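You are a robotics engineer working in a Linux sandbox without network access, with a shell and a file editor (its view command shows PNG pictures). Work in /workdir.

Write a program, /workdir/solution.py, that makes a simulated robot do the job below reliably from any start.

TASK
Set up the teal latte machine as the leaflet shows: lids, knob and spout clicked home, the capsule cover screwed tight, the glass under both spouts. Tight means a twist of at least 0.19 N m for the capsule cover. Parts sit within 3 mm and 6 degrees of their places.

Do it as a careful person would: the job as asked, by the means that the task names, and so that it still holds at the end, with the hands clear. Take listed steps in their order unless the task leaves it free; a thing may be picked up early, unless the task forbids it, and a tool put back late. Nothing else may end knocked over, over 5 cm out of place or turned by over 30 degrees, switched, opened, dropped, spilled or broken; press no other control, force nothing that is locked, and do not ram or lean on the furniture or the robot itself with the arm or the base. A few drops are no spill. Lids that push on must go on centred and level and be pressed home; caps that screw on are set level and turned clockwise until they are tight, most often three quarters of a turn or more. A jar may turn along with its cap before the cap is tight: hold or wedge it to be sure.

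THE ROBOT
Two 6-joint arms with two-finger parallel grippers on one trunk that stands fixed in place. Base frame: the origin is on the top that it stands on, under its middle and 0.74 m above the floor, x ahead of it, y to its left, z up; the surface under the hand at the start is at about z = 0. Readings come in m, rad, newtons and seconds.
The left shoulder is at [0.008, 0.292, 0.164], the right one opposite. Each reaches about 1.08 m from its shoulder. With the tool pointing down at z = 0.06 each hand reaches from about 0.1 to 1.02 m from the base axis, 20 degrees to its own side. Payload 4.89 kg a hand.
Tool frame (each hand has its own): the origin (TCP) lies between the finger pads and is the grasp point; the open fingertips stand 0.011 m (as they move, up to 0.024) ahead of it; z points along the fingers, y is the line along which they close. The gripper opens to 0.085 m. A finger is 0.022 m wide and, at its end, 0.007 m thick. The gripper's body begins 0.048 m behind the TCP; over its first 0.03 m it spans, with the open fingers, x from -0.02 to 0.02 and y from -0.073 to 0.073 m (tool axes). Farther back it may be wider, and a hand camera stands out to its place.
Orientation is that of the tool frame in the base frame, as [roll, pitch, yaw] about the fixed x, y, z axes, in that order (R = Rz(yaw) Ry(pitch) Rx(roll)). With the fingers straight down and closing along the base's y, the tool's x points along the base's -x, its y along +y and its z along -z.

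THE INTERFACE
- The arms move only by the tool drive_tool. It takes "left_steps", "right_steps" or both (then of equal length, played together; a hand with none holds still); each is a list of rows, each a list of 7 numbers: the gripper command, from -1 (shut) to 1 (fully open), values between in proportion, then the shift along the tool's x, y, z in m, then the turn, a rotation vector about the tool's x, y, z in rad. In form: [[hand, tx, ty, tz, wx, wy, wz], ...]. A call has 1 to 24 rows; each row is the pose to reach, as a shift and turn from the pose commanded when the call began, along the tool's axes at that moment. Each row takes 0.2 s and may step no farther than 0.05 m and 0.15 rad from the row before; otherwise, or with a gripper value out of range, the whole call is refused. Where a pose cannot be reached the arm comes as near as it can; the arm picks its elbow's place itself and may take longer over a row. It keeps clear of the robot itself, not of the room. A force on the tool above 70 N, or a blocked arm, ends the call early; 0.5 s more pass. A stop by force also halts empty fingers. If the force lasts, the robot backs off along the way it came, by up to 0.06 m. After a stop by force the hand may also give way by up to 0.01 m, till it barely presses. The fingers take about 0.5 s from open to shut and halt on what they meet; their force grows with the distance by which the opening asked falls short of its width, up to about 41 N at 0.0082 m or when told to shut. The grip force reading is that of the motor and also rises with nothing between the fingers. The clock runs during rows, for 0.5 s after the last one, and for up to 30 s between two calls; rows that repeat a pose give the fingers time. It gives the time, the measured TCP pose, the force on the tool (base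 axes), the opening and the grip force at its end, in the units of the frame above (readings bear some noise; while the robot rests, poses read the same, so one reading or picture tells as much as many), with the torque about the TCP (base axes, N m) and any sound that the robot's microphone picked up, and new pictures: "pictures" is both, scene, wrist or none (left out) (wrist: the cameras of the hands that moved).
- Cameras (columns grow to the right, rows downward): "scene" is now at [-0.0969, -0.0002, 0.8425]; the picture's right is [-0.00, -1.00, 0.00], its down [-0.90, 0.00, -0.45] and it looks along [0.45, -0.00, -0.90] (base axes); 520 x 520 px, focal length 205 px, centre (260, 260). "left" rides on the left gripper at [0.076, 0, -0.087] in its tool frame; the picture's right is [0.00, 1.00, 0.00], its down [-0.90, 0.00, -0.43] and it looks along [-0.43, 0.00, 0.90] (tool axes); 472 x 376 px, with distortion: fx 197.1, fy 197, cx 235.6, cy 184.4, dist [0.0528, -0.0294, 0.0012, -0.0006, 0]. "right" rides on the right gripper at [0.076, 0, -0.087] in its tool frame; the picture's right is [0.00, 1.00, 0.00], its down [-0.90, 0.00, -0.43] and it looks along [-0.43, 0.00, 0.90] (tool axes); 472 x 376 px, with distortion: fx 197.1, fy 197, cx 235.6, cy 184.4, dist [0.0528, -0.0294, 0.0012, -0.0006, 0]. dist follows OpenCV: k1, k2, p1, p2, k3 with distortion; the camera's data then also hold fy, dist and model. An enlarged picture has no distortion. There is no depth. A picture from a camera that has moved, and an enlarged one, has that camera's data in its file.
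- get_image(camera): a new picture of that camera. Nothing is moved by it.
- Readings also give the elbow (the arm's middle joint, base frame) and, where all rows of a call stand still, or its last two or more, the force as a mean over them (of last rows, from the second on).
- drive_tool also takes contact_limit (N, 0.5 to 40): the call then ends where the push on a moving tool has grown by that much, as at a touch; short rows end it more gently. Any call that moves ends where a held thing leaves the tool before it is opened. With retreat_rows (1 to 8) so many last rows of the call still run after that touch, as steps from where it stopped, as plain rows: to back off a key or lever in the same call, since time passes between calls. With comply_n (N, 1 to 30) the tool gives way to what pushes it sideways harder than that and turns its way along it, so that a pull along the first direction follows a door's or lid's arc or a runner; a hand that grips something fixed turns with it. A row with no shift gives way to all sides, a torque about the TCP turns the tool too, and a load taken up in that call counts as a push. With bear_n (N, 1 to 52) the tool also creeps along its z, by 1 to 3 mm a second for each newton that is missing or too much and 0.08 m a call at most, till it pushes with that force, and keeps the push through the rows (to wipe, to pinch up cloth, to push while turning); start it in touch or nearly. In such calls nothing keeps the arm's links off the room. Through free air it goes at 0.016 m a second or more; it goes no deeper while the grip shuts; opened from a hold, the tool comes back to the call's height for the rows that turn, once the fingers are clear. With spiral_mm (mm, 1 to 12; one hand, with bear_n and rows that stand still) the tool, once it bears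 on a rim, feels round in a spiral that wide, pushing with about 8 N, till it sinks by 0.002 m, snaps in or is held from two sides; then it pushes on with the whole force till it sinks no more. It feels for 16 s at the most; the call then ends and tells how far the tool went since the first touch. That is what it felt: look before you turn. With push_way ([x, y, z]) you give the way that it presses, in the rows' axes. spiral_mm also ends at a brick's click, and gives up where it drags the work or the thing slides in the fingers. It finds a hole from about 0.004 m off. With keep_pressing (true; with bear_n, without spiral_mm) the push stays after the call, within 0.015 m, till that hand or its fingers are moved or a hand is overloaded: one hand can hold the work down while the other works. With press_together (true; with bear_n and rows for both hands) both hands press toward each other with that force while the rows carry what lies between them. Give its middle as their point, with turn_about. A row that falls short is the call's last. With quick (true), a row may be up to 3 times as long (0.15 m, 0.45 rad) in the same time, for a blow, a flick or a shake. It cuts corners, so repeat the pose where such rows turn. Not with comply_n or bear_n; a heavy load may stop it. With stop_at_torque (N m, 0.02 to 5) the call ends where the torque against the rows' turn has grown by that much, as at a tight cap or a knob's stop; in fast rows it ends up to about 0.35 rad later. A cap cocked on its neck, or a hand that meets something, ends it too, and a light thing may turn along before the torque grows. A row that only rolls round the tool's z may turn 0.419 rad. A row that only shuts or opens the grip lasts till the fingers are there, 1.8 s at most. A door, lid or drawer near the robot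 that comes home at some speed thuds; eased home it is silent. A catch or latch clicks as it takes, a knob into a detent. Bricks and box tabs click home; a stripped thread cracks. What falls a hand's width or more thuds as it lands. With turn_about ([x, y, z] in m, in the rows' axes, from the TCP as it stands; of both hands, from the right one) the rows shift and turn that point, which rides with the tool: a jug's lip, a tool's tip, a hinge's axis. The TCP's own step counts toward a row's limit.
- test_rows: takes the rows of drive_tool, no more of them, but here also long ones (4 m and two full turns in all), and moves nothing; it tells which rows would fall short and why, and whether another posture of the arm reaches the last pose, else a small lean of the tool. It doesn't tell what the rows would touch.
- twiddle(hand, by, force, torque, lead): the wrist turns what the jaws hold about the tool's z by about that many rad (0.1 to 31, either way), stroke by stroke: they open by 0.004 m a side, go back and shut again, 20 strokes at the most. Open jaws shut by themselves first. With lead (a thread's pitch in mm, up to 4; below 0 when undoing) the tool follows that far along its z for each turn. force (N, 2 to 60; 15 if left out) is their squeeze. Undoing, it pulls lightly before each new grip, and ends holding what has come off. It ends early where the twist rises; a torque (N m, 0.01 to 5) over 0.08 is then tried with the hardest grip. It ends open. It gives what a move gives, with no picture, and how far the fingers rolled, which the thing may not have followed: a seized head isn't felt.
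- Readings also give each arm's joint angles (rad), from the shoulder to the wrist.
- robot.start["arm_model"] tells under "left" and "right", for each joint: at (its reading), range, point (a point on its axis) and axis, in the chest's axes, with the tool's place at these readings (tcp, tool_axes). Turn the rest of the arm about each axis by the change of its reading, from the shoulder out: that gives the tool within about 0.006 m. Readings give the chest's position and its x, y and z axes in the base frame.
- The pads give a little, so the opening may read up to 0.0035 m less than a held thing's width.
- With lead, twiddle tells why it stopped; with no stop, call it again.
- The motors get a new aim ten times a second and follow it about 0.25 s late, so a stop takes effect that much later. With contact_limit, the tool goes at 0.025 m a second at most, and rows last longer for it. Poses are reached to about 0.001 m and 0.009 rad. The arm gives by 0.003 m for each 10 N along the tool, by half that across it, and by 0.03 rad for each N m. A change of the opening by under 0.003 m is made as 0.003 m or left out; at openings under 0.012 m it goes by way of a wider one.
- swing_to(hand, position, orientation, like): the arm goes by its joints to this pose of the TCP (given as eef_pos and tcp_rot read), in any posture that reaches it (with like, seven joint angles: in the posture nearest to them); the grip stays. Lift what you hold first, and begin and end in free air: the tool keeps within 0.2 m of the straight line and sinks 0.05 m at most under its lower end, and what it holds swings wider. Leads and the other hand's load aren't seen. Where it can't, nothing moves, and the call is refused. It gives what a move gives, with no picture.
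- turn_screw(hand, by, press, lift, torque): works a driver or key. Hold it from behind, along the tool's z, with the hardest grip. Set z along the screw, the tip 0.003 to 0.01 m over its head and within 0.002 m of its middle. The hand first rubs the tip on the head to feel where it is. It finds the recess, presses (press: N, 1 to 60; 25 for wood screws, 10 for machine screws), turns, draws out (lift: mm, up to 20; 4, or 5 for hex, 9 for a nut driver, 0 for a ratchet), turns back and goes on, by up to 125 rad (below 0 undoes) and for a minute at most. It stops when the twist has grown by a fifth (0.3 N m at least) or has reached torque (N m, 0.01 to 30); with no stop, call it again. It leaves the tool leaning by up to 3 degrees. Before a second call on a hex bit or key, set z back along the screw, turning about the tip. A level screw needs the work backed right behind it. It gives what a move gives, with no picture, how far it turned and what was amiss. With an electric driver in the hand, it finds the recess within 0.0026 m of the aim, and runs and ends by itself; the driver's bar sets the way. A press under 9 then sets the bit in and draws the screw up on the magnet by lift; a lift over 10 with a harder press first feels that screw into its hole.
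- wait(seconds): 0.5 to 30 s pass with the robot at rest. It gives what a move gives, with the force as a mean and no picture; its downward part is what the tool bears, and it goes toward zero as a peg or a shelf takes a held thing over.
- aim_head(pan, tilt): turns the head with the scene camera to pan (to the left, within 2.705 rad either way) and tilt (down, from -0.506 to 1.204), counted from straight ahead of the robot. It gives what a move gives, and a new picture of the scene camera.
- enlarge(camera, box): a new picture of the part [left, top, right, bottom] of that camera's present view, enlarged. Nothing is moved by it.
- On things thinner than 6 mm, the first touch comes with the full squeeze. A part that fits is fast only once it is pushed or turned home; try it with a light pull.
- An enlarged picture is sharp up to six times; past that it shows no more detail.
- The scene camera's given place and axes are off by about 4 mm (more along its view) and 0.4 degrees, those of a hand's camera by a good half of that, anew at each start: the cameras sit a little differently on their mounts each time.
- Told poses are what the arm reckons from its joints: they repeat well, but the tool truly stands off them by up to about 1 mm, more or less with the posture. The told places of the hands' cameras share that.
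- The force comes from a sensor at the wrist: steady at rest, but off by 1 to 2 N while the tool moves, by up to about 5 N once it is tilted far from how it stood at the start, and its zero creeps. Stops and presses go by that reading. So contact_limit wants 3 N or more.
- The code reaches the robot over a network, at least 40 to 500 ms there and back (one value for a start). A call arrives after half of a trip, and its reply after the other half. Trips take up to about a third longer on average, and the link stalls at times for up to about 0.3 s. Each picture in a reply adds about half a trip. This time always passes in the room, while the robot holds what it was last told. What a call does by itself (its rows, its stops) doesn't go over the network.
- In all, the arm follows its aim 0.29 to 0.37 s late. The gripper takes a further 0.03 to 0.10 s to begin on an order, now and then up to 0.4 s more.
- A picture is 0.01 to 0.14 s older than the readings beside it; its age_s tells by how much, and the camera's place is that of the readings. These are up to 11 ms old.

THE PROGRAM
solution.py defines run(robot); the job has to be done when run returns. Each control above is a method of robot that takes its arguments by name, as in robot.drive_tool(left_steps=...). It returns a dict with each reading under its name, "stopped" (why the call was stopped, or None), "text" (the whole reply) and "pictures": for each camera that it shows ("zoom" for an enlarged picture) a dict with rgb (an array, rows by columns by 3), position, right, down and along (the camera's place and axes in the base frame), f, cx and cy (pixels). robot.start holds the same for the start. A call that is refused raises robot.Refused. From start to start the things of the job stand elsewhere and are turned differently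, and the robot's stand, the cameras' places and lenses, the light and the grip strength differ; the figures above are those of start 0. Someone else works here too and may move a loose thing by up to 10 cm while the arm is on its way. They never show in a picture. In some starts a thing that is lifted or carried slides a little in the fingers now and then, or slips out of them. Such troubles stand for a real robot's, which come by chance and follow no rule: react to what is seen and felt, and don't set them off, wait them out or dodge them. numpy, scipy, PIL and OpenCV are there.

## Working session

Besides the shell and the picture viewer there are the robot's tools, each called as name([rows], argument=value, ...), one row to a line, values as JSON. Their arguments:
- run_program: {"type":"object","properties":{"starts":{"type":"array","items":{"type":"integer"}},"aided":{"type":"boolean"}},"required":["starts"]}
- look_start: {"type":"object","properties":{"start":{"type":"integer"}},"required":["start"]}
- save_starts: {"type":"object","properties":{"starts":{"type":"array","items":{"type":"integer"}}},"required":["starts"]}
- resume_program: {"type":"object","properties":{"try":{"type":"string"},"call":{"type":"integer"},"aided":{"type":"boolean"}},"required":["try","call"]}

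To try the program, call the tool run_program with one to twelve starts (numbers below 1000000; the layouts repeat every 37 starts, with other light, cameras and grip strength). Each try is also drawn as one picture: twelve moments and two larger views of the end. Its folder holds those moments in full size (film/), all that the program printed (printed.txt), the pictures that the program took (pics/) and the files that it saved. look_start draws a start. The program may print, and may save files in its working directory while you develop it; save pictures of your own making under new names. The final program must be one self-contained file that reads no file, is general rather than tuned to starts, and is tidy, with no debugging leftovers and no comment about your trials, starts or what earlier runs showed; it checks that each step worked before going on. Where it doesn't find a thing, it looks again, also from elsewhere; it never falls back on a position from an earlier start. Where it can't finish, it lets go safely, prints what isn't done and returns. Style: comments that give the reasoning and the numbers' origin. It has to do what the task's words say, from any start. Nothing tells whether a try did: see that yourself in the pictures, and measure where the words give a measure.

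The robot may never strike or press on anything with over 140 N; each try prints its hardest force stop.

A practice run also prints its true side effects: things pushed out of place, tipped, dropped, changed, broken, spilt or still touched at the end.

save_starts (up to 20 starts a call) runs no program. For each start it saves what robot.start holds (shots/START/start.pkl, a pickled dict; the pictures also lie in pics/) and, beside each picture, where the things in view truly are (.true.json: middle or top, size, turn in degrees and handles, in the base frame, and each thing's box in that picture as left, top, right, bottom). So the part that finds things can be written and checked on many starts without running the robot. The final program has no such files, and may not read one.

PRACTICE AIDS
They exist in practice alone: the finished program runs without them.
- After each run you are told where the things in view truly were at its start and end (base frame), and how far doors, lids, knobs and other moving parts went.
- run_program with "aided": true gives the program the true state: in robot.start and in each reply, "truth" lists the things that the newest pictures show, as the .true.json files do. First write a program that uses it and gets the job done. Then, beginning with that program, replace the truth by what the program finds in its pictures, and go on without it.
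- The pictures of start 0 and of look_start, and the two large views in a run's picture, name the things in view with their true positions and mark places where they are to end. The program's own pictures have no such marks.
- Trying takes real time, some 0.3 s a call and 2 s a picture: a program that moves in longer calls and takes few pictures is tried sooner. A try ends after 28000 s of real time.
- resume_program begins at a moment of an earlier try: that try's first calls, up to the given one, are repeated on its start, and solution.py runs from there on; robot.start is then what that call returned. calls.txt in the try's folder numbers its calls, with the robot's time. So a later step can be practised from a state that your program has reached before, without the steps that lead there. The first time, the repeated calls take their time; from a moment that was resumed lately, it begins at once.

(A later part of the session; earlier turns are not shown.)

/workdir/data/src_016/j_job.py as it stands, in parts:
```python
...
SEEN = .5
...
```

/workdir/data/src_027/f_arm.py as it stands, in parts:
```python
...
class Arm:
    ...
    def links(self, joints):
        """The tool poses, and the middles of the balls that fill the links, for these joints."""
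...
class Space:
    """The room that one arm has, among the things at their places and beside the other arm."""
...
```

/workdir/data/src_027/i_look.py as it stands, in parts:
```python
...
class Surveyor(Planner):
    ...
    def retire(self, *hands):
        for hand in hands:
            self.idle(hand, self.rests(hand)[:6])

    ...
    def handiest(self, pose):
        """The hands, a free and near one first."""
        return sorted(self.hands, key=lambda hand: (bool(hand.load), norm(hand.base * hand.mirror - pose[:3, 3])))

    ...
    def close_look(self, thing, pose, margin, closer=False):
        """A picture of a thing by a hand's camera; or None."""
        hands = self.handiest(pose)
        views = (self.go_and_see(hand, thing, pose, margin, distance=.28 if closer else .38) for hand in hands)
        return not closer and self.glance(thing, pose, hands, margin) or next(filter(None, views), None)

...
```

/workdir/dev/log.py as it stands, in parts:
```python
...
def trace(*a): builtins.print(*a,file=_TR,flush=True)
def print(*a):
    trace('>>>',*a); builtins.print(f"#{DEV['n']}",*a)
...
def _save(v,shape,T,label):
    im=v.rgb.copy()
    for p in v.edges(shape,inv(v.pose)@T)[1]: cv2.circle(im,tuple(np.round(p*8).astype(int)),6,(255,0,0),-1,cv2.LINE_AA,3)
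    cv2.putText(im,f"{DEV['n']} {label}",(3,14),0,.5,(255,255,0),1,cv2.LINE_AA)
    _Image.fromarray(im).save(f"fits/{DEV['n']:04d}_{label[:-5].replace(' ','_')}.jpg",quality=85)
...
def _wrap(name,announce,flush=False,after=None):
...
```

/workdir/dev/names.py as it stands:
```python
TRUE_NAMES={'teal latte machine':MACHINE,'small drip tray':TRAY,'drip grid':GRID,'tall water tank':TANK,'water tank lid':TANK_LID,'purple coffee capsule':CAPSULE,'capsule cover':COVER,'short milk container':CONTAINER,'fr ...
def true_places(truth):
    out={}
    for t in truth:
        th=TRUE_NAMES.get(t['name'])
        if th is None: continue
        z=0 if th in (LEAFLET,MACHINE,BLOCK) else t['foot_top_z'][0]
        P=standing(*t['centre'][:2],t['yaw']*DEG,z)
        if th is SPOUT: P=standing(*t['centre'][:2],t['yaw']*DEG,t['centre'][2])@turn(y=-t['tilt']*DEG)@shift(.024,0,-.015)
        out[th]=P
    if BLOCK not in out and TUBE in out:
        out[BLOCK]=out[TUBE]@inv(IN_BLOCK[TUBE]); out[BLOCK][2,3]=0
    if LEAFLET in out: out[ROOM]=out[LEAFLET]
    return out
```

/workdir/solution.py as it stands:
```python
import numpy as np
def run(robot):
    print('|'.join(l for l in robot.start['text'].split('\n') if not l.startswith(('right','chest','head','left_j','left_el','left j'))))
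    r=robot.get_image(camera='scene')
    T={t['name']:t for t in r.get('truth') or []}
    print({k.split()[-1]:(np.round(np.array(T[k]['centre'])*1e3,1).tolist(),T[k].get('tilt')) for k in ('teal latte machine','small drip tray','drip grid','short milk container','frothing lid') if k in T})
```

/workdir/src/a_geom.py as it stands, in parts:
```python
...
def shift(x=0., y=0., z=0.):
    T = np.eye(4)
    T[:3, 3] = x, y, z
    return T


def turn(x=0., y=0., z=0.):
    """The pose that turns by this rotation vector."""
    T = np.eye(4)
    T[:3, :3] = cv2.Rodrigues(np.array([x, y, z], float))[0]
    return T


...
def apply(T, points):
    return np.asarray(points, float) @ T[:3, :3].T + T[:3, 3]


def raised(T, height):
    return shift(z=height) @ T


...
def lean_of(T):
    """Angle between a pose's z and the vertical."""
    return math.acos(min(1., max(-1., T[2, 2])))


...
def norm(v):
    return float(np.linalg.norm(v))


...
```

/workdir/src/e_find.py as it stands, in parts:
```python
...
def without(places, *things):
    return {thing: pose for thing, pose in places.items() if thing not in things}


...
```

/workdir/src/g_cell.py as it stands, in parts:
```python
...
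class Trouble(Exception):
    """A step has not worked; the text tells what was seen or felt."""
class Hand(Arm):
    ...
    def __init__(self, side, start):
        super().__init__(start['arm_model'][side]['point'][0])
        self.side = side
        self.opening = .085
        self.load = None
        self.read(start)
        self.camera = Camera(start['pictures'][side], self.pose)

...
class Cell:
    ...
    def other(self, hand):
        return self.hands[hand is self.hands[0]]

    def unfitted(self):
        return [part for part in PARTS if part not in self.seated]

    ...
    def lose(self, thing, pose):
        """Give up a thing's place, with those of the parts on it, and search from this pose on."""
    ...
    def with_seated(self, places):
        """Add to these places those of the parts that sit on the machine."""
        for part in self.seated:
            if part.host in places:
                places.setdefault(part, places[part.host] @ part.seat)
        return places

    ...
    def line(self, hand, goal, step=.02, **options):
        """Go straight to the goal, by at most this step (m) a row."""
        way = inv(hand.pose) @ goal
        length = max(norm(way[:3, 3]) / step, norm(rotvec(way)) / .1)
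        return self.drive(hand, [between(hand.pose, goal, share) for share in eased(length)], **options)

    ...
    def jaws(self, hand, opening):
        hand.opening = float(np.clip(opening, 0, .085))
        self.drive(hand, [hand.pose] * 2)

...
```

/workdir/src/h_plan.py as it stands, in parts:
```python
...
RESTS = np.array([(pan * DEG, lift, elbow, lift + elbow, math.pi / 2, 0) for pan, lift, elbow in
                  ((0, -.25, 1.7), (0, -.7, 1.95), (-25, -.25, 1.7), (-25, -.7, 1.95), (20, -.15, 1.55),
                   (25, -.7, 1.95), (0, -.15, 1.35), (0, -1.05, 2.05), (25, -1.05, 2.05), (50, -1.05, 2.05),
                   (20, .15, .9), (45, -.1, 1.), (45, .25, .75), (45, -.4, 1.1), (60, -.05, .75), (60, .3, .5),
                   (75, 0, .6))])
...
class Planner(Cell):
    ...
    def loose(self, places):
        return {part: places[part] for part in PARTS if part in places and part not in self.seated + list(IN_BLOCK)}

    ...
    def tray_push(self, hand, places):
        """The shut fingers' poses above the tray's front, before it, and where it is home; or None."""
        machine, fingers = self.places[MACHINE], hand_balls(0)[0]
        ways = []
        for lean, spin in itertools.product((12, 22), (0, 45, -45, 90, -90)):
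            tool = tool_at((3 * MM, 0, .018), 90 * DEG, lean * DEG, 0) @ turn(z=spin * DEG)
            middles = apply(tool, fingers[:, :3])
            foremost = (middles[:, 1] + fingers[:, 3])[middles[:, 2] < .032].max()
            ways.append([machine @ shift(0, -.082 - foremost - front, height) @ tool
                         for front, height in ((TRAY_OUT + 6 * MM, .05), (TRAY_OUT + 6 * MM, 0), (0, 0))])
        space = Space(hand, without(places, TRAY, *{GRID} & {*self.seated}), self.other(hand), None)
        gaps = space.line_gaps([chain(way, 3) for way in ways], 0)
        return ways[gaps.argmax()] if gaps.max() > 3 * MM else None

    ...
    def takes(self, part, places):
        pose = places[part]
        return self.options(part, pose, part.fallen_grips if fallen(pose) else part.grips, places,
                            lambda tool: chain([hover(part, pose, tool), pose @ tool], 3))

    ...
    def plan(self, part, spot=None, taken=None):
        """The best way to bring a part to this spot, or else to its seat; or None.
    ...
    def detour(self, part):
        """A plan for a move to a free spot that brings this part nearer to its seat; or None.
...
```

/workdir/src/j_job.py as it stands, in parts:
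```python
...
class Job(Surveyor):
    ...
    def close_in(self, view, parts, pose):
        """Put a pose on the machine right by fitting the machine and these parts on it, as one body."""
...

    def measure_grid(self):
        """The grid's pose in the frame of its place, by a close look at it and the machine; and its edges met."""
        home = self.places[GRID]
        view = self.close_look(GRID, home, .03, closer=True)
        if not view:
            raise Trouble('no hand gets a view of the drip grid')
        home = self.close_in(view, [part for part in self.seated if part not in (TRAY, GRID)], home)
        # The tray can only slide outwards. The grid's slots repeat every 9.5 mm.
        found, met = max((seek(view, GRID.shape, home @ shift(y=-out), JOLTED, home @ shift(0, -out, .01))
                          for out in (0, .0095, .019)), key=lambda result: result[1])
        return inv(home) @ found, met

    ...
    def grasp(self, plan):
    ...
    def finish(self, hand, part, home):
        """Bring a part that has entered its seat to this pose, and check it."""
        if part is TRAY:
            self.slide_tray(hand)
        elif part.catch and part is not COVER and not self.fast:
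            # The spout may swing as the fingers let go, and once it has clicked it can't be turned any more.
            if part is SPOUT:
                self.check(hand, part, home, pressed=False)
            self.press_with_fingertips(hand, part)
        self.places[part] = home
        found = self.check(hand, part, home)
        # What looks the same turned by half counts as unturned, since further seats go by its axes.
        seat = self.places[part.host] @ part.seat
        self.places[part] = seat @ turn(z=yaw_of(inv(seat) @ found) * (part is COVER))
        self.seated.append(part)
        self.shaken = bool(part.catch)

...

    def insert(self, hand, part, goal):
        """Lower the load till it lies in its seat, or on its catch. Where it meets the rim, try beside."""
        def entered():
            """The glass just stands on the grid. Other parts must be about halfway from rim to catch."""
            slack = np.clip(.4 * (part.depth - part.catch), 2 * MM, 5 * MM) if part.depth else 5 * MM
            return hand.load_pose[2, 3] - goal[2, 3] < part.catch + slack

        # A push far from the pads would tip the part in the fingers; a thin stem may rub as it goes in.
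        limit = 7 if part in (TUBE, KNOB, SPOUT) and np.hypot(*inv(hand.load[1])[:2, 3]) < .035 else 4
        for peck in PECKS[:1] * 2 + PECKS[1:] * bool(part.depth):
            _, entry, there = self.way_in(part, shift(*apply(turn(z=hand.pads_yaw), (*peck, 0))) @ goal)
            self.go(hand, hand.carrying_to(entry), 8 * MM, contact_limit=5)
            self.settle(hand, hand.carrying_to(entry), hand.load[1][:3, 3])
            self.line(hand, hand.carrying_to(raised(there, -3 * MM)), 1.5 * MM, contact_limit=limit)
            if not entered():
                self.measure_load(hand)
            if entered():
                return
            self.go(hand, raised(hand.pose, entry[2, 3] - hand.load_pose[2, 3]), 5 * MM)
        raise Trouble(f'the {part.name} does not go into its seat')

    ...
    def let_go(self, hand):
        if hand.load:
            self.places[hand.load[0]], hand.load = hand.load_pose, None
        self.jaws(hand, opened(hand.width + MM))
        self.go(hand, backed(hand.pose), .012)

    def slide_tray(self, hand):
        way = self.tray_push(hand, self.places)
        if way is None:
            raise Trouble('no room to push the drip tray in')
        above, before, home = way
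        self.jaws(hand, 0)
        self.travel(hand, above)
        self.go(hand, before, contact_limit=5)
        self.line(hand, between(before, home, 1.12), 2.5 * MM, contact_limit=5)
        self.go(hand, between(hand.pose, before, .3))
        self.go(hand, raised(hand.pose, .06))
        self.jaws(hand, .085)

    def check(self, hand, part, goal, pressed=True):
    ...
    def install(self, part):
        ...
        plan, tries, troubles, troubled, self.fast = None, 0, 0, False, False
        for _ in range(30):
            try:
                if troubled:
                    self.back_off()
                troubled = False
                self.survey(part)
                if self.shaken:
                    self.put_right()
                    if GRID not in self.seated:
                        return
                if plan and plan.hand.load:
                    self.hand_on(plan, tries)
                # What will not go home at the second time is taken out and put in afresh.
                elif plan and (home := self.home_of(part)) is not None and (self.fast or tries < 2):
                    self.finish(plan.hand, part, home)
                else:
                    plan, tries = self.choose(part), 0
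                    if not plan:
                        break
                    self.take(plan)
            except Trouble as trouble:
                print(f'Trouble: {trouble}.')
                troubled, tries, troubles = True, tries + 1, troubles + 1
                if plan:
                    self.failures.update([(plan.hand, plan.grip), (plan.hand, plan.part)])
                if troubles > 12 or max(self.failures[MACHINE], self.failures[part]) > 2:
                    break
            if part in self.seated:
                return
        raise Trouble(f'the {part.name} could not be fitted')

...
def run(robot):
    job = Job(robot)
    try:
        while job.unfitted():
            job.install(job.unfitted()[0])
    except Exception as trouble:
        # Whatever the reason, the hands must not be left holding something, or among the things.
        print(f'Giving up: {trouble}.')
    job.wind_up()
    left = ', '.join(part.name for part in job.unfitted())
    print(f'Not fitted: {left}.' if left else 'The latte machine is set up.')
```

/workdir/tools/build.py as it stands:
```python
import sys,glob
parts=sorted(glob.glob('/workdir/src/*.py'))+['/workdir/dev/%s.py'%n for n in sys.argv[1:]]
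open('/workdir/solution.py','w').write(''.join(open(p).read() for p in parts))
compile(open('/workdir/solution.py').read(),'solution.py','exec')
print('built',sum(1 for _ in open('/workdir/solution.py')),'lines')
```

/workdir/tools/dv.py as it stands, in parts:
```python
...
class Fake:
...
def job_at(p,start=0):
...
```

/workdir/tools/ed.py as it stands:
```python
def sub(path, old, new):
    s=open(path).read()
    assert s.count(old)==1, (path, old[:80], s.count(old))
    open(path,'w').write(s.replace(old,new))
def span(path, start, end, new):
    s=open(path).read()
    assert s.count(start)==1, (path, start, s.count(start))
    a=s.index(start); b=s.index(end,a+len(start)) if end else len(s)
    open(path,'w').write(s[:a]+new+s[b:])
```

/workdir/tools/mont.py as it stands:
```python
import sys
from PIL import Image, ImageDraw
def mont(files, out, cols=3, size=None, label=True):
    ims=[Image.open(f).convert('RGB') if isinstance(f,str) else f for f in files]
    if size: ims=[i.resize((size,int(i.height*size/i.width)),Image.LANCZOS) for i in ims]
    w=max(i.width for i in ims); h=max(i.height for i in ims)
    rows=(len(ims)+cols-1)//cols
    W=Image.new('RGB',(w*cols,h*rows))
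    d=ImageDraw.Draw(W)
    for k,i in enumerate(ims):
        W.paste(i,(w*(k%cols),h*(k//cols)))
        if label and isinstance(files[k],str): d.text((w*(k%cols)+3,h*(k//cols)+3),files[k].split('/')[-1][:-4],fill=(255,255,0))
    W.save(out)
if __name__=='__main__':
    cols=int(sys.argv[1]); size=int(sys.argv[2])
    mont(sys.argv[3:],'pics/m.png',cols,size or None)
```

```bash
cd /workdir && cat > /tmp/fix4.py <<'EOF'
import sys; sys.path.insert(0,'tools')
from ed import *
span('src/j_job.py','''    def measure_grid(self):''','''        # The tray can only slide outwards''','''    def measure_grid(self, view):
        """The grid's pose in the frame of its place on the machine, and the share of its edges met."""
        home = self.close_in(view, [part for part in self.seated if part not in (TRAY, GRID)], self.places[GRID])
''')
span('src/j_job.py','''        self.shaken = bool(part.catch)''','''    def insert(''','''        self.shaken |= bool(part.catch)

    def put_right(self):
        """A click can jolt the tray and the grid, which lie loose. Push the tray back; if that is not it, the grid is out.

        If something stands in the way, this waits till that has been taken away in its turn.
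        """
        free = [hand for hand in self.handiest(self.places[GRID]) if not hand.load]
        for pushed in (False, True):
            if not (view := self.close_look(GRID, self.places[GRID], .03, closer=True)):
                return
            off, met = self.measure_grid(view)
            # The grid has 1 mm of play in the tray, so at 2 mm the tray may be at its limit.
            near = np.abs(off[:2, 3]).max() < (2.5 if pushed else 2) * MM
            if met > SEEN and near and off[2, 3] < 1.5 * MM and lean_of(off) < 2.5 * DEG:
                self.shaken = False
                return
            if not pushed:
                if not (hands := [hand for hand in free if self.tray_push(hand, self.places)]):
                    return
                self.retire(self.other(hands[0]))
                self.slide_tray(hands[0])
        if len(free) == 2:
            self.shaken = False
            self.seated.remove(GRID)
            self.places[GRID] = self.places[GRID] @ off
            if met < SEEN:
                self.dropped.add(GRID)
                self.lose(GRID, self.places[GRID])
            raise Trouble('the drip grid has come out of the tray')

''')
sub('src/j_job.py','''        """A click can jolt the tray and the grid, which lie loose. Push the tray back; if that is not it, the grid is out.

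        If something stands in the way, this waits till that has been taken away in its turn.
''','''        """A click can jolt the tray and the grid, which lie loose. Push the tray back, or else refit the grid.

        If something stands in the way, this waits till that has been taken away in its turn.
''')
sub('src/j_job.py','''        self.go(hand, raised(hand.pose, .06))
        self.jaws(hand, .085)
''','''        self.go(hand, raised(hand.pose, .06))
''')
sub('src/j_job.py','''                    self.put_right()
                    if GRID not in self.seated:
                        return
''','''                    self.put_right()
''')
sub('src/j_job.py','''            if part in self.seated:
                return
''','''            if self.unfitted()[:1] != [part]:
                return
''')
sub('src/j_job.py','''    print(f'Not fitted: {left}.' if left else 'The latte machine is set up.')''',
'''    print(f'Not fitted: {left}.' if left else 'The latte machine is set up.')
    if job.shaken:
        print('The drip tray and the grid may have slid out of place.')''')
sub('src/h_plan.py','''        space = Space(hand, without(places, TRAY, *{GRID} & {*self.seated}), self.other(hand), None)''',
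'''        pushed = [TRAY, GRID] if GRID in self.seated else [TRAY]
        space = Space(hand, without(places, *pushed), self.other(hand), None)''')
EOF
python3 /tmp/fix4.py; awk 'length>120 {print FILENAME": "FNR": "$0}' src/*.py; cat > dev/w2.py <<'EOF'
import sys; sys.path.insert(0,'tools')
from dv import *
import time
# can the tray be pushed, and the grid be refitted, with everything else in place?
for run in sys.argv[1:]:
    L=pickle.load(open(glob.glob(f'/workdir/runs/{run}*/log.pkl')[0],'rb'))
    p=[p for p in L if p['seated'][-1:]==['milk spout'] and p['stage']=='review'][0]
    p['rgb']=cv2.imdecode(p['rgb'],cv2.IMREAD_UNCHANGED)
    j=job_at(p)
    for h in j.hands: h.joints=RESTS[1].copy(); h.pose=h.links(h.joints)[0][0]; h.width=.085
    out=[[bool(j.tray_push(h,j.places)) for h in j.hands]]
    j.seated.remove(GRID); home=j.places[GRID]
    for off in (np.eye(4),shift(-.005,0,.003)@turn(y=7*DEG),shift(.004,0,.003)@turn(y=-7*DEG),shift(0,-.004,.003)@turn(x=-5*DEG),shift(0,.003,.003)@turn(x=5*DEG)):
        j.places[GRID]=home@off; t=time.time()
        pl=j.plan(GRID)
        out.append(pl and f"{pl.hand.side[0]}{pl.grip.tilt} c{pl.cost:.0f}" or f"none({len(j.takes(GRID,j.places))})")
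    print(run,np.round(j.places[MACHINE][:2,3],2),out,flush=True)
EOF
python3 dev/w2.py 025_start259 025_start260 025_start261 025_start262 025_start263 025_start267 024_start55
```

```text
025_start259 [ 0.37 -0.06] [[True, True], 'r34 c8', 'l34 c9', 'r34 c8', 'r34 c7', 'l34 c8']
025_start260 [ 0.4  -0.02] [[True, True], 'r34 c7', 'r34 c8', 'r34 c7', 'r34 c7', 'r34 c7']
025_start261 [0.36 0.04] [[True, True], 'l34 c8', 'l34 c9', 'l34 c8', 'l34 c8', 'l34 c8']
025_start262 [0.37 0.08] [[True, True], 'r34 c8', 'r34 c9', 'r34 c8', 'r34 c8', 'r34 c8']
025_start263 [0.34 0.08] [[True, True], 'r34 c8', 'r34 c9', 'r34 c8', 'r34 c8', 'r34 c8']
025_start267 [ 0.31 -0.01] [[True, True], 'r26 c10', 'l34 c14', 'r26 c9', 'none(8)', 'r26 c9']Traceback (most recent call last):
  File "/workdir/dev/w2.py", line 7, in <module>
    p=[p for p in L if p['seated'][-1:]==['milk spout'] and p['stage']=='review'][0]
      ~~~~~~~~~~~~~~~~~~~~~~~~~~~~~~~~~~~~~~~~~~~~~~~~~~~~~~~~~~~~~~~~~~~~~~~~~~~^^^
IndexError: list index out of range
```

```bash
cd /workdir && cat > dev/w2.py <<'EOF'
import sys; sys.path.insert(0,'tools')
from dv import *
import time
for s in map(int,sys.argv[1:]):
    import json
    T=[]
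    for f in glob.glob(f'/workdir/shots/{s}/**/*.true.json',recursive=True):
        d=json.load(open(f)); T+=d if isinstance(d,list) else d.get('things',[])
    TP=true_places(T)
    j=Job(Fake(s)); j.places.update({MACHINE:TP[MACHINE],LEAFLET:TP[LEAFLET],ROOM:TP[LEAFLET]})
    if BLOCK in TP: j.places[BLOCK]=TP[BLOCK]
    j.seated=PARTS[:-1]; j.with_seated(j.places); j.places[GLASS]=TP.get(GLASS,shift(.4,.4))
    j.places.setdefault(BLOCK,shift(.2,-.3))
    for h in j.hands: h.joints=RESTS[1].copy(); h.pose=h.links(h.joints)[0][0]; h.width=.085
    out=[[bool(j.tray_push(h,j.places)) for h in j.hands]]
    j.seated.remove(GRID); home=j.places[GRID]
    for off in (shift(-.005,0,.003)@turn(y=7*DEG),shift(.004,0,.003)@turn(y=-7*DEG),shift(0,-.004,.003)@turn(x=-5*DEG),shift(0,.003,.003)@turn(x=5*DEG)):
        j.places[GRID]=home@off; t=time.time()
        pl=j.plan(GRID) or j.detour(GRID)
        out.append(pl and f"{pl.hand.side[0]}{pl.grip.tilt} c{pl.cost:.0f}{'B' if pl.spot is not None else ''}" or f"none({len(j.takes(GRID,j.places))})")
    print(s,np.round(j.places[MACHINE][:2,3],2),out,flush=True)
EOF
ls shots | tr '\n' ' '; ls shots/0 shots/0/pics 2>/dev/null; python3 dev/w2.py 0 1 2 3 4 5 6 7 8 9 10 11 12 13 14 15 16 17 18 19 20 21 22 23 2>&1 | tail -30
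```

```text
0 1 10 11 2 3 4 5 6 7 8 9 shots/0:
pics
start.pkl

shots/0/pics:
000_left.json
000_left.png
000_left.true.json
000_right.json
000_right.png
000_right.true.json
000_scene.json
000_scene.png
000_scene.true.json
0 [ 0.37 -0.06] [[True, True], 'l34 c9', 'r34 c8', 'r34 c8', 'l34 c8']
1 [ 0.4  -0.02] [[True, True], 'r34 c8', 'r34 c7', 'r34 c7', 'r34 c7']
2 [0.36 0.04] [[True, True], 'l34 c9', 'r34 c8', 'l34 c8', 'l34 c8']
3 [0.37 0.08] [[True, True], 'r34 c9', 'r34 c8', 'r34 c8', 'r34 c8']
4 [0.34 0.08] [[True, True], 'r34 c9', 'r34 c8', 'r34 c8', 'r34 c8']
5 [0.41 0.07] [[True, True], 'l34 c8', 'l34 c7', 'l34 c7', 'l34 c7']
6 [0.4  0.08] [[False, False], 'l34 c9', 'r34 c8', 'l34 c8', 'l26 c8']
7 [0.38 0.03] [[True, True], 'l34 c8', 'l34 c7', 'l34 c7', 'l34 c7']
8 [ 0.31 -0.02] [[True, True], 'l34 c14', 'r26 c9', 'l34 c8B', 'r26 c9']
9 [ 0.42 -0.07] [[True, True], 'r34 c8', 'r34 c7', 'r34 c7', 'r34 c7']
10 [ 0.35 -0.01] [[True, True], 'r34 c9', 'l34 c8', 'r34 c8', 'r34 c8']
11 [0.41 0.1 ] [[True, True], 'l34 c9', 'r34 c8', 'l34 c8', 'r34 c8']
Traceback (most recent call last):
  File "/workdir/dev/w2.py", line 10, in <module>
    j=Job(Fake(s)); j.places.update({MACHINE:TP[MACHINE],LEAFLET:TP[LEAFLET],ROOM:TP[LEAFLET]})
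          ~~~~^^^
  File "/workdir/tools/dv.py", line 23, in __init__
    def __init__(s,i=0): s.start=pickle.load(open(f'/workdir/shots/{i}/start.pkl','rb'))
                                             ~~~~^^^^^^^^^^^^^^^^^^^^^^^^^^^^^^^^^^^^^^
FileNotFoundError: [Errno 2] No such file or directory: '/workdir/shots/12/start.pkl'
```

```bash
cd /workdir && cat > dev/jolt.py <<'EOF'

import random as _random
_R=_random.Random()
for _n in ('put_right',): _wrap(_n,True)
_mg=Job.measure_grid
def _measure_grid(self,view):
    DEV['log'][-1]['grid']=True
    off,met=_mg(self,view)
    TP=true_places(DEV['truth'].values()); H=TP[MACHINE]@TRAY.seat
    tg=[t for t in DEV['truth'].values() if TRUE_NAMES.get(t['name']) is GRID][0]
    c=apply(inv(H@GRID.seat),np.array(tg['centre']))-(0,0,.007)
    tr=apply(inv(H),TP[TRAY][:3,3])
    trace(f"    #{DEV['n']} GRID met {met:.2f} off {off[:3,3]*1e3} lean {lean_of(off)/DEG:.1f} | true {c*1e3} tilt {tg['tilt']} tray {tr*1e3}")
    _save(view,GRID.shape,self.places[GRID]@off,f"grid {met:.2f}")
    if (norm(c[:2])>.003 or c[2]>.0015) and not DEV.get('sabotaged'): print(f"NATURAL JOLT after {self.seated[-1].name}: {c*1e3}")
    return off,met
Job.measure_grid=_measure_grid
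def _jolt(self,mode):
    home=self.places[GRID]; k=self.seated.index(GRID); self.seated.remove(GRID)
    M=self.places[MACHINE][:3,:3]
    try:
        self.retire(*self.hands)
        plan=self.plan(GRID)
        if not plan: print('no sabotage plan'); return
        hand=plan.hand; self.grasp(plan); d=np.zeros(3); out=0
        if 'A' in mode:
            out=_R.choice((.003,.005,.008,.014,.02))
            self.line(hand,shift(*M@(0,-out,0))@hand.pose,.003)
        if 'B' in mode:
            self.line(hand,raised(hand.pose,.0075),.003)
            a=_R.uniform(0,6.28); r=_R.uniform(.003,.007); d=np.array([r*math.cos(a),min(r*math.sin(a),.004+out),0])
            self.line(hand,shift(*M@d)@hand.pose,.003)
        self.let_go(hand)
        print(f"JOLT {mode} out {out*1e3:.0f} d {np.round(d[:2]*1e3)} after {self.seated[-1].name}")
    except Trouble as t: print('sabotage failed',t)
    finally:
        self.places[GRID]=home; self.seated.insert(k,GRID); DEV['sabotaged']=True
_inst=Job.install
def _install(self,part):
    _inst(self,part)
    if not self.shaken or part is GRID: DEV['sabotaged']=GRID not in self.seated
    if part in self.seated and not self.shaken is False and part in DEV['jolts']:
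        _jolt(self,DEV['jolts'].pop(part))
Job.install=_install
_run1=_run
def _run(robot):
    _R.seed(int(robot.start['pictures']['scene']['rgb'].sum()))
    DEV['jolts']=dict(zip(_R.sample([TANK_LID,FROTHING_LID,KNOB,SPOUT],JOLTS),_R.sample(['A','B','AB'],JOLTS)))
    _run1(robot)
JOLTS=2
EOF
python3 tools/build.py names log jolt
```

```text
built 2810 lines
```

run_program(starts=[304,308,309,314], aided=true)

```text
start 304: the program ran to its end; ended at 1625 s after 784 calls; force stops 0; side effects: none; picture: runs/033_start304/film.png
truly, at the start (base frame, m): teal latte machine middle [0.306, -0.015, 0.092], turned -88.0 degrees; small drip tray middle [0.204, 0.197, 0.012], turned -115.0 degrees; drip grid middle [0.402, 0.263, 0.007], turned -13.0 degrees; tall water tank middle [0.308, 0.213, 0.07], turned -75.0 degrees; purple coffee capsule middle [0.171, 0.033, 0.013], turned 124.0 degrees; short milk container middle [0.064, -0.163, 0.048], turned -138.0 degrees; suction tube middle [0.213, -0.319, 0.069], turned -84.0 degrees; latte glass middle [0.164, 0.296, 0.038], turned 147.0 degrees; water tank lid middle [0.388, 0.396, 0.013], turned -138.0 degrees; capsule cover middle [0.065, 0.089, 0.023], turned -151.0 degrees; frothing lid middle [0.32, -0.34, 0.015], turned -113.0 degrees; froth knob middle [0.429, -0.283, 0.011], turned 117.0 degrees; milk spout middle [0.206, -0.247, 0.038], turned -84.0 degrees; leaflet middle [0.519, -0.027, 0.233], turned -89.0 degrees; letter d middle [0.343, -0.496, 0.038], turned -90.0 degrees; letter e middle [0.343, -0.542, 0.038], turned -90.0 degrees
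truly, at the end (base frame, m): teal latte machine middle [0.306, -0.015, 0.092], turned -88.0 degrees; small drip tray middle [0.261, -0.02, 0.02], turned -88.0 degrees; drip grid middle [0.262, -0.02, 0.033], turned 91.0 degrees; tall water tank middle [0.324, 0.076, 0.082], turned -88.0 degrees; short milk container middle [0.265, -0.112, 0.06], turned 92.0 degrees; suction tube middle [0.269, -0.126, 0.083], turned -14.0 degrees; latte glass middle [0.261, -0.021, 0.078], turned -40.0 degrees; water tank lid middle [0.324, 0.076, 0.159], turned 91.0 degrees; capsule cover middle [0.331, -0.018, 0.198], turned -26.0 degrees; frothing lid middle [0.265, -0.112, 0.116], turned -88.0 degrees; froth knob middle [0.269, -0.126, 0.142], turned 150.0 degrees; milk spout middle [0.25, -0.062, 0.134], turned -87.0 degrees; drying block middle [0.209, -0.273, 0.018], turned -85.0 degrees; leaflet middle [0.519, -0.027, 0.233], turned -89.0 degrees; letter h middle [0.287, -0.496, 0.038], turned -90.0 degrees; letter d middle [0.343, -0.496, 0.038], turned -90.0 degrees
#185 Trouble: the drip grid does not sit in its place.
#327 Trouble: the tank lid has slipped out of the fingers.
#480 Trouble: the milk container has slipped out of the fingers.
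#561 JOLT A out 5 d [0. 0.] after frothing lid
#618 TRUTH MOVED froth knob [0.429, -0.283, 0.011] -> [0.391, -0.234, 0.011] tilt 0
#620 Trouble: the froth knob does not show where it was.
#718 JOLT B out 0 d [-4. -4.] after milk spout
#729 Trouble: the drip grid has come out of the tray.
#783 The latte machine is set up.
off: []
calls 784 time 1625 cpu 348

start 308: the program ran to its end; ended at 1333 s after 638 calls; force stops 0; side effects: none; picture: runs/033_start308/film.png
truly, at the start (base frame, m): teal latte machine middle [0.364, 0.098, 0.092], turned -94.0 degrees; small drip tray middle [0.205, 0.28, 0.012], turned 133.0 degrees; drip grid middle [0.095, 0.196, 0.007], turned 11.0 degrees; tall water tank middle [0.51, 0.35, 0.07], turned -50.0 degrees; purple coffee capsule middle [0.101, -0.014, 0.013], turned 117.0 degrees; short milk container middle [0.416, -0.278, 0.048], turned -163.0 degrees; suction tube middle [0.239, -0.206, 0.069], turned -87.0 degrees; water tank lid middle [0.464, 0.521, 0.013], turned 110.0 degrees; capsule cover middle [0.204, -0.003, 0.023], turned -41.0 degrees; frothing lid middle [0.106, -0.168, 0.015], turned -143.0 degrees; froth knob middle [0.305, -0.135, 0.011], turned 90.0 degrees; milk spout middle [0.236, -0.134, 0.038], turned -87.0 degrees; leaflet middle [0.579, 0.072, 0.233], turned -89.0 degrees; drying block middle [0.237, -0.16, 0.018], turned -87.0 degrees
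truly, at the end (base frame, m): teal latte machine middle [0.365, 0.097, 0.092], turned -94.0 degrees; small drip tray middle [0.319, 0.098, 0.02], turned 86.0 degrees; drip grid middle [0.318, 0.098, 0.033], turned -95.0 degrees; tall water tank middle [0.392, 0.186, 0.082], turned -94.0 degrees; short milk container middle [0.313, 0.006, 0.06], turned 85.0 degrees; suction tube middle [0.316, -0.007, 0.083], turned -66.0 degrees; latte glass middle [0.317, 0.098, 0.078], turned -29.0 degrees; water tank lid middle [0.392, 0.186, 0.159], turned -94.0 degrees; capsule cover middle [0.389, 0.092, 0.198], turned 151.0 degrees; frothing lid middle [0.313, 0.006, 0.116], turned -95.0 degrees; froth knob middle [0.316, -0.008, 0.142], turned 121.0 degrees; milk spout middle [0.305, 0.057, 0.134], turned -97.0 degrees; leaflet middle [0.579, 0.072, 0.233], turned -89.0 degrees; letter d middle [0.393, -0.396, 0.038], turned -90.0 degrees; letter h middle [0.337, -0.396, 0.038], turned -90.0 degrees; letter e middle [0.393, -0.442, 0.038], turned -90.0 degrees
#145 Trouble: the right hand was stopped in row 3 (right hand): the force on the tool changed by as much as was asked.
#262 JOLT A out 20 d [0. 0.] after tank lid
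#512 JOLT AB out 8 d [-5.  3.] after froth knob
#525 Trouble: the drip grid has come out of the tray.
#637 The latte machine is set up.
off: []
calls 638 time 1333 cpu 203

start 309: the program ran to its end; ended at 974 s after 540 calls; force stops 0; side effects: none; picture: runs/033_start309/film.png
truly, at the start (base frame, m): teal latte machine middle [0.395, -0.067, 0.092], turned -90.0 degrees; small drip tray middle [0.239, -0.023, 0.012], turned -25.0 degrees; drip grid middle [0.211, -0.237, 0.007], turned 24.0 degrees; tall water tank middle [0.419, 0.298, 0.07], turned -40.0 degrees; purple coffee capsule middle [0.16, 0.018, 0.013], turned -175.0 degrees; short milk container middle [0.245, -0.405, 0.048], turned 56.0 degrees; suction tube middle [0.389, -0.342, 0.069], turned -84.0 degrees; latte glass middle [0.463, 0.175, 0.038], turned 108.0 degrees; water tank lid middle [0.299, 0.291, 0.013], turned 116.0 degrees; capsule cover middle [0.249, 0.132, 0.023], turned -125.0 degrees; frothing lid middle [0.456, -0.425, 0.015], turned 82.0 degrees; froth knob middle [0.453, -0.314, 0.011], turned 147.0 degrees; milk spout middle [0.382, -0.27, 0.038], turned -84.0 degrees; leaflet middle [0.624, -0.065, 0.233], turned -90.0 degrees; drying block middle [0.385, -0.296, 0.018], turned -84.0 degrees; letter d middle [0.443, -0.546, 0.038], turned -90.0 degrees
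truly, at the end (base frame, m): teal latte machine middle [0.395, -0.067, 0.092], turned -90.0 degrees; small drip tray middle [0.35, -0.069, 0.02], turned -90.0 degrees; drip grid middle [0.35, -0.069, 0.033], turned 91.0 degrees; tall water tank middle [0.416, 0.024, 0.082], turned -90.0 degrees; short milk container middle [0.35, -0.161, 0.06], turned -90.0 degrees; suction tube middle [0.355, -0.175, 0.083], turned -30.0 degrees; latte glass middle [0.349, -0.069, 0.078], turned 76.0 degrees; water tank lid middle [0.416, 0.024, 0.159], turned 90.0 degrees; capsule cover middle [0.42, -0.07, 0.198], turned 35.0 degrees; frothing lid middle [0.35, -0.161, 0.116], turned -90.0 degrees; froth knob middle [0.354, -0.175, 0.142], turned 167.0 degrees; milk spout middle [0.338, -0.111, 0.134], turned -90.0 degrees; leaflet middle [0.624, -0.065, 0.233], turned -90.0 degrees; drying block middle [0.385, -0.296, 0.018], turned -84.0 degrees; letter d middle [0.443, -0.546, 0.038], turned -90.0 degrees; letter h middle [0.387, -0.546, 0.038], turned -90.0 degrees
#223 JOLT A out 3 d [0. 0.] after tank lid
#507 JOLT B out 0 d [-1.  4.] after milk spout
#539 The latte machine is set up.
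off: []
calls 540 time 974 cpu 194

start 314: the program ran to its end; ended at 3366 s after 1156 calls; force stops 0; side effects: none; picture: runs/033_start314/film.png
truly, at the start (base frame, m): teal latte machine middle [0.284, -0.018, 0.092], turned -86.0 degrees; small drip tray middle [0.28, 0.198, 0.012], turned 114.0 degrees; drip grid middle [0.1, -0.026, 0.007], turned -87.0 degrees; tall water tank middle [0.329, 0.321, 0.07], turned 75.0 degrees; short milk container middle [0.378, -0.289, 0.048], turned -112.0 degrees; suction tube middle [0.229, -0.299, 0.069], turned -124.0 degrees; latte glass middle [0.114, 0.112, 0.038], turned -101.0 degrees; water tank lid middle [0.13, 0.208, 0.013], turned 161.0 degrees; capsule cover middle [0.071, -0.128, 0.023], turned 100.0 degrees; frothing lid middle [0.306, -0.406, 0.015], turned -5.0 degrees; froth knob middle [0.225, -0.377, 0.011], turned -134.0 degrees; milk spout middle [0.269, -0.239, 0.038], turned -124.0 degrees; leaflet middle [0.524, -0.07, 0.233], turned -90.0 degrees
truly, at the end (base frame, m): teal latte machine middle [0.284, -0.018, 0.092], turned -86.0 degrees; small drip tray middle [0.239, -0.024, 0.02], turned 94.0 degrees; drip grid middle [0.24, -0.021, 0.036], turned 94.0 degrees; tall water tank middle [0.298, 0.074, 0.082], turned -86.0 degrees; short milk container middle [0.246, -0.117, 0.06], turned -86.0 degrees; suction tube middle [0.251, -0.131, 0.083], turned -27.0 degrees; latte glass middle [0.32, 0.298, 0.038], turned 61.0 degrees; water tank lid middle [0.298, 0.074, 0.159], turned -86.0 degrees; capsule cover middle [0.309, -0.019, 0.198], turned -82.0 degrees; frothing lid middle [0.246, -0.117, 0.116], turned -86.0 degrees; froth knob middle [0.251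, -0.13, 0.142], turned -60.0 degrees; milk spout middle [0.23, -0.067, 0.134], turned -86.0 degrees; leaflet middle [0.524, -0.07, 0.233], turned -90.0 degrees; drying block middle [0.254, -0.261, 0.018], turned -124.0 degrees; letter d middle [0.343, -0.546, 0.038], turned -90.0 degrees
#151 Trouble: the fingers met something on their way down to the drip grid.
#163 Trouble: the fingers met something on their way down to the drip grid.
#176 Trouble: the fingers met something on their way down to the drip grid.
#190 Trouble: the fingers met something on their way down to the drip grid.
#204 Trouble: the fingers met something on their way down to the drip grid.
#297 Trouble: the water tank has slipped out of the fingers.
#664 JOLT AB out 14 d [-2.  3.] after froth knob
#714 sabotage failed the drip grid does not show where it was
#744 Trouble: the left hand was stopped in row 9 (left hand): the force on the tool changed by as much as was asked.
#758 Trouble: the machine does not show where it was.
#773 TRUTH MOVED latte glass [0.475, 0.277, 0.043] -> [0.455, 0.27, 0.038] tilt 0
#811 Trouble: the left hand was stopped in row 6 (left hand): the force on the tool changed by as much as was asked.
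#827 Trouble: the left hand was stopped in row 6 (left hand): the force on the tool changed by as much as was asked.
#877 Trouble: the left hand was stopped in row 6 (left hand): the force on the tool changed by as much as was asked.
#926 Trouble: the left hand was stopped in row 6 (left hand): the force on the tool changed by as much as was asked.
#942 Trouble: the left hand was stopped in row 6 (left hand): the force on the tool changed by as much as was asked.
#993 Trouble: the left hand was stopped in row 6 (left hand): the force on the tool changed by as much as was asked.
#1010 Trouble: the left hand was stopped in row 6 (left hand): the force on the tool changed by as much as was asked.
#1063 Trouble: the left hand was stopped in row 7 (left hand): the force on the tool changed by as much as was asked.
#1081 Trouble: the left hand was stopped in row 6 (left hand): the force on the tool changed by as much as was asked.
#1129 Trouble: the left hand was stopped in row 6 (left hand): the force on the tool changed by as much as was asked.
#1145 Trouble: the left hand was stopped in row 6 (left hand): the force on the tool changed by as much as was asked.
#1145 Giving up: the glass could not be fitted.
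#1155 Not fitted: glass.
#1155 The drip tray and the grid may have slid out of place.
off: ['drip grid 3.2 mm 0 deg', 'glass 334.8 mm 0 deg']
calls 1156 time 3365 cpu 971
```

```bash
cd /workdir; for s in 304 308 309 314; do echo == $s; grep "GRID met\|JOLT\|== slide_tray\|sabotage" runs/033_start$s/trace.txt | cut -c1-170 | head -28; done; grep -n "#664" -B2 -A40 runs/033_start314/trace.txt | grep -v "review\|^[0-9]*-        " | cut -c1-200 | head -50
```

```text
== 304
#126 t=306 == slide_tray right
    #382 GRID met 0.92 off [ 0.33 -0.12 -0.19] lean 0.2 | true [ 0.43 -0.15 -0.  ] tilt 0 tray [ 0.43 -0.15  0.  ]
    #463 GRID met 0.91 off [ 0.31 -0.09 -0.3 ] lean 0.2 | true [ 0.43 -0.15 -0.  ] tilt 0 tray [ 0.43 -0.15  0.  ]
>>> JOLT A out 5 d [0. 0.] after frothing lid
    #565 GRID met 0.91 off [ 0.45 -4.23 -0.36] lean 0.5 | true [ 1.29 -4.18 -0.  ] tilt 0 tray [ 0.32 -3.15  0.  ]
#565 t=1152 == slide_tray right
    #573 GRID met 0.91 off [ 0.24 -0.04 -0.11] lean 0.2 | true [ 0.43 -0.15 -0.  ] tilt 0 tray [ 0.43 -0.15  0.  ]
    #675 GRID met 0.91 off [ 0.63 -0.59  0.58] lean 0.4 | true [ 0.43 -0.15 -0.  ] tilt 0 tray [ 0.43 -0.15  0.  ]
>>> JOLT B out 0 d [-4. -4.] after milk spout
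    #721 GRID met 0.91 off [-4.11 -3.19  4.82] lean 0.8 | true [-3.68 -3.01  6.  ] tilt 0 tray [ 0.43 -0.15  0.  ]
#721 t=1467 == slide_tray right
    #729 GRID met 0.92 off [-4.22 -2.37  5.19] lean 0.7 | true [-3.68 -3.01  6.  ] tilt 0 tray [ 0.43 -0.15  0.  ]
== 308
#94 t=238 == slide_tray right
>>> JOLT A out 20 d [0. 0.] after tank lid
    #271 GRID met 0.96 off [ -0.75 -19.16  -0.49] lean 0.9 | true [ -0.53 -18.98  -0.  ] tilt 0 tray [  0.4  -17.92   0.  ]
#271 t=545 == slide_tray left
    #279 GRID met 0.96 off [-1.14 -0.06 -0.11] lean 0.7 | true [ 0.14  0.11 -0.  ] tilt 0 tray [0.14 0.11 0.  ]
    #348 GRID met 0.96 off [-0.99 -0.18 -0.06] lean 0.4 | true [-0.79 -0.96 -0.  ] tilt 0 tray [-0.79 -0.96  0.  ]
    #420 GRID met 0.95 off [-0.59 -0.39  0.16] lean 0.4 | true [-0.79 -0.96 -0.  ] tilt 0 tray [-0.79 -0.96  0.  ]
>>> JOLT AB out 8 d [-5.  3.] after froth knob
    #517 GRID met 0.96 off [-4.56 -5.26  5.99] lean 8.4 | true [-4.43 -6.22  6.  ] tilt 8 tray [-1.3  -8.01  0.  ]
#517 t=1078 == slide_tray left
    #525 GRID met 0.92 off [-3.94 -0.07  3.21] lean 6.1 | true [-3.85 -0.17  3.  ] tilt 7 tray [-0.86  0.04  0.  ]
    #608 GRID met 0.94 off [-0.19 -1.68  0.26] lean 0.4 | true [-0.72 -1.96 -0.  ] tilt 0 tray [-0.79 -0.96  0.  ]
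== 309
#74 t=168 == slide_tray right
>>> JOLT A out 3 d [0. 0.] after tank lid
    #230 GRID met 0.97 off [-0.75 -2.29 -1.69] lean 0.2 | true [-1. -3. -0.] tilt 0 tray [-1. -3.  0.]
#230 t=394 == slide_tray right
    #238 GRID met 0.96 off [-0.68  0.33 -1.2 ] lean 0.2 | true [-1. -0. -0.] tilt 0 tray [-1. -0.  0.]
    #312 GRID met 0.96 off [-0.57  1.03 -1.86] lean 0.4 | true [-1. -0. -0.] tilt 0 tray [-1. -0.  0.]
    #403 GRID met 0.95 off [-0.08  0.1  -0.53] lean 0.1 | true [-1. -0. -0.] tilt 0 tray [-1. -0.  0.]
    #466 GRID met 0.96 off [-0.03  0.09 -0.47] lean 0.3 | true [-1. -0. -0.] tilt 0 tray [-1. -0.  0.]
>>> JOLT B out 0 d [-1.  4.] after milk spout
    #511 GRID met 0.95 off [-0.4   0.45 -1.03] lean 0.2 | true [-1. -0. -0.] tilt 0 tray [-1. -0.  0.]
== 314
#127 t=309 == slide_tray left
    #403 GRID met 0.92 off [-0.19 -0.21  0.58] lean 0.2 | true [-1.15 -0.24 -0.  ] tilt 0 tray [-0.15 -0.31  0.  ]
    #475 GRID met 0.92 off [0.09 0.18 0.59] lean 0.2 | true [-0.08  0.69 -0.  ] tilt 0 tray [-0.15 -0.31  0.  ]
    #566 GRID met 0.92 off [-0.65  0.12  0.07] lean 0.1 | true [-0.08  0.69 -0.  ] tilt 0 tray [-0.15 -0.31  0.  ]
>>> JOLT AB out 14 d [-2.  3.] after froth knob
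    #669 GRID met 0.91 off [ -3.11 -12.24   2.51] lean 6.0 | true [ -1.99 -12.21   3.  ] tilt 7 tray [ -0.99 -12.28   0.  ]
    #684 GRID met 0.79 off [ -3.44 -12.1    3.13] lean 7.1 | true [ -1.99 -12.21   3.  ] tilt 7 tray [ -0.99 -12.28   0.  ]
>>> sabotage failed the drip grid does not show where it was
    #719 GRID met 0.91 off [ -3.45 -13.07   2.92] lean 6.3 | true [ -3.06 -13.14   3.  ] tilt 7 tray [ -0.06 -13.35   0.  ]
    #736 GRID met 0.90 off [ -3.44 -13.     3.  ] lean 6.2 | true [ -3.06 -13.14   3.  ] tilt 7 tray [ -0.06 -13.35   0.  ]
    #752 GRID met 0.90 off [-3.75 -0.48  3.03] lean 6.3 | true [-3.15 -0.1   3.  ] tilt 7 tray [-0.15 -0.31  0.  ]
    #766 GRID met 0.89 off [-3.65 -0.76  3.58] lean 5.4 | true [-3.15 -0.1   3.  ] tilt 7 tray [-0.15 -0.31  0.  ]
    #781 GRID met 0.89 off [-3.75 -1.05  4.03] lean 6.3 | true [-3.15 -0.1   3.  ] tilt 7 tray [-0.15 -0.31  0.  ]
    #803 GRID met 0.89 off [-3.72 -0.8   3.6 ] lean 5.7 | true [-3.15 -0.1   3.  ] tilt 7 tray [-0.15 -0.31  0.  ]
    #819 GRID met 0.88 off [-4.13  0.18  2.94] lean 5.7 | true [-3.15 -0.1   3.  ] tilt 7 tray [-0.15 -0.31  0.  ]
    #835 GRID met 0.88 off [-3.82  0.32  2.89] lean 6.0 | true [-3.08  0.9   3.  ] tilt 7 tray [-0.15 -0.31  0.  ]
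    #849 GRID met 0.87 off [-3.76  0.56  2.5 ] lean 5.6 | true [-3.08  0.9   3.  ] tilt 7 tray [-0.15 -0.31  0.  ]
    #869 GRID met 0.85 off [-3.78  1.64  2.89] lean 6.5 | true [-3.08  0.9   3.  ] tilt 7 tray [-0.15 -0.31  0.  ]
    #885 GRID met 0.87 off [-3.68  0.47  2.53] lean 5.5 | true [-3.15 -0.1   3.  ] tilt 7 tray [-0.15 -0.31  0.  ]
    #898 GRID met 0.87 off [-3.68  0.44  2.52] lean 5.6 | true [-3.15 -0.1   3.  ] tilt 7 tray [-0.15 -0.31  0.  ]
    #918 GRID met 0.85 off [-3.62  1.64  2.55] lean 5.5 | true [-3.15 -0.1   3.  ] tilt 7 tray [-0.15 -0.31  0.  ]
    #934 GRID met 0.87 off [-3.53  0.61  2.53] lean 5.6 | true [-3.08  0.9   3.  ] tilt 7 tray [-0.15 -0.31  0.  ]
    #950 GRID met 0.87 off [-3.52  0.71  2.18] lean 5.3 | true [-3.08  0.9   3.  ] tilt 7 tray [-0.15 -0.31  0.  ]
    #964 GRID met 0.87 off [-3.65  0.26  3.01] lean 5.8 | true [-3.08  0.9   3.  ] tilt 7 tray [-0.15 -0.31  0.  ]
    #984 GRID met 0.88 off [-3.7   0.41  2.81] lean 6.0 | true [-3.08  0.9   3.  ] tilt 7 tray [-0.15 -0.31  0.  ]
    #1001 GRID met 0.89 off [-3.61  0.71  2.44] lean 5.9 | true [-3.08  0.9   3.  ] tilt 7 tray [-0.15 -0.31  0.  ]
    #1019 GRID met 0.86 off [-3.58  0.45  2.82] lean 5.3 | true [-3.08  0.9   3.  ] tilt 7 tray [-0.15 -0.31  0.  ]
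    #1033 GRID met 0.88 off [-3.59  0.65  2.34] lean 5.6 | true [-3.08  0.9   3.  ] tilt 7 tray [-0.15 -0.31  0.  ]
1597-    #654 measure drip grid met 0.97 moved [ 0.2  -0.17  0.07] [ 0.14 -0.07 -0.02] vs truth [ 0.1   0.44 -0.72] 0.2
1598-    #663 spoutyaw let_go -38 fresh
1599:    #664 spoutyaw let_go -38 fresh
1600->>> JOLT AB out 14 d [-2.  3.] after froth knob
1606-    #666 search 1 rests, 1 views, 1.1 s
```

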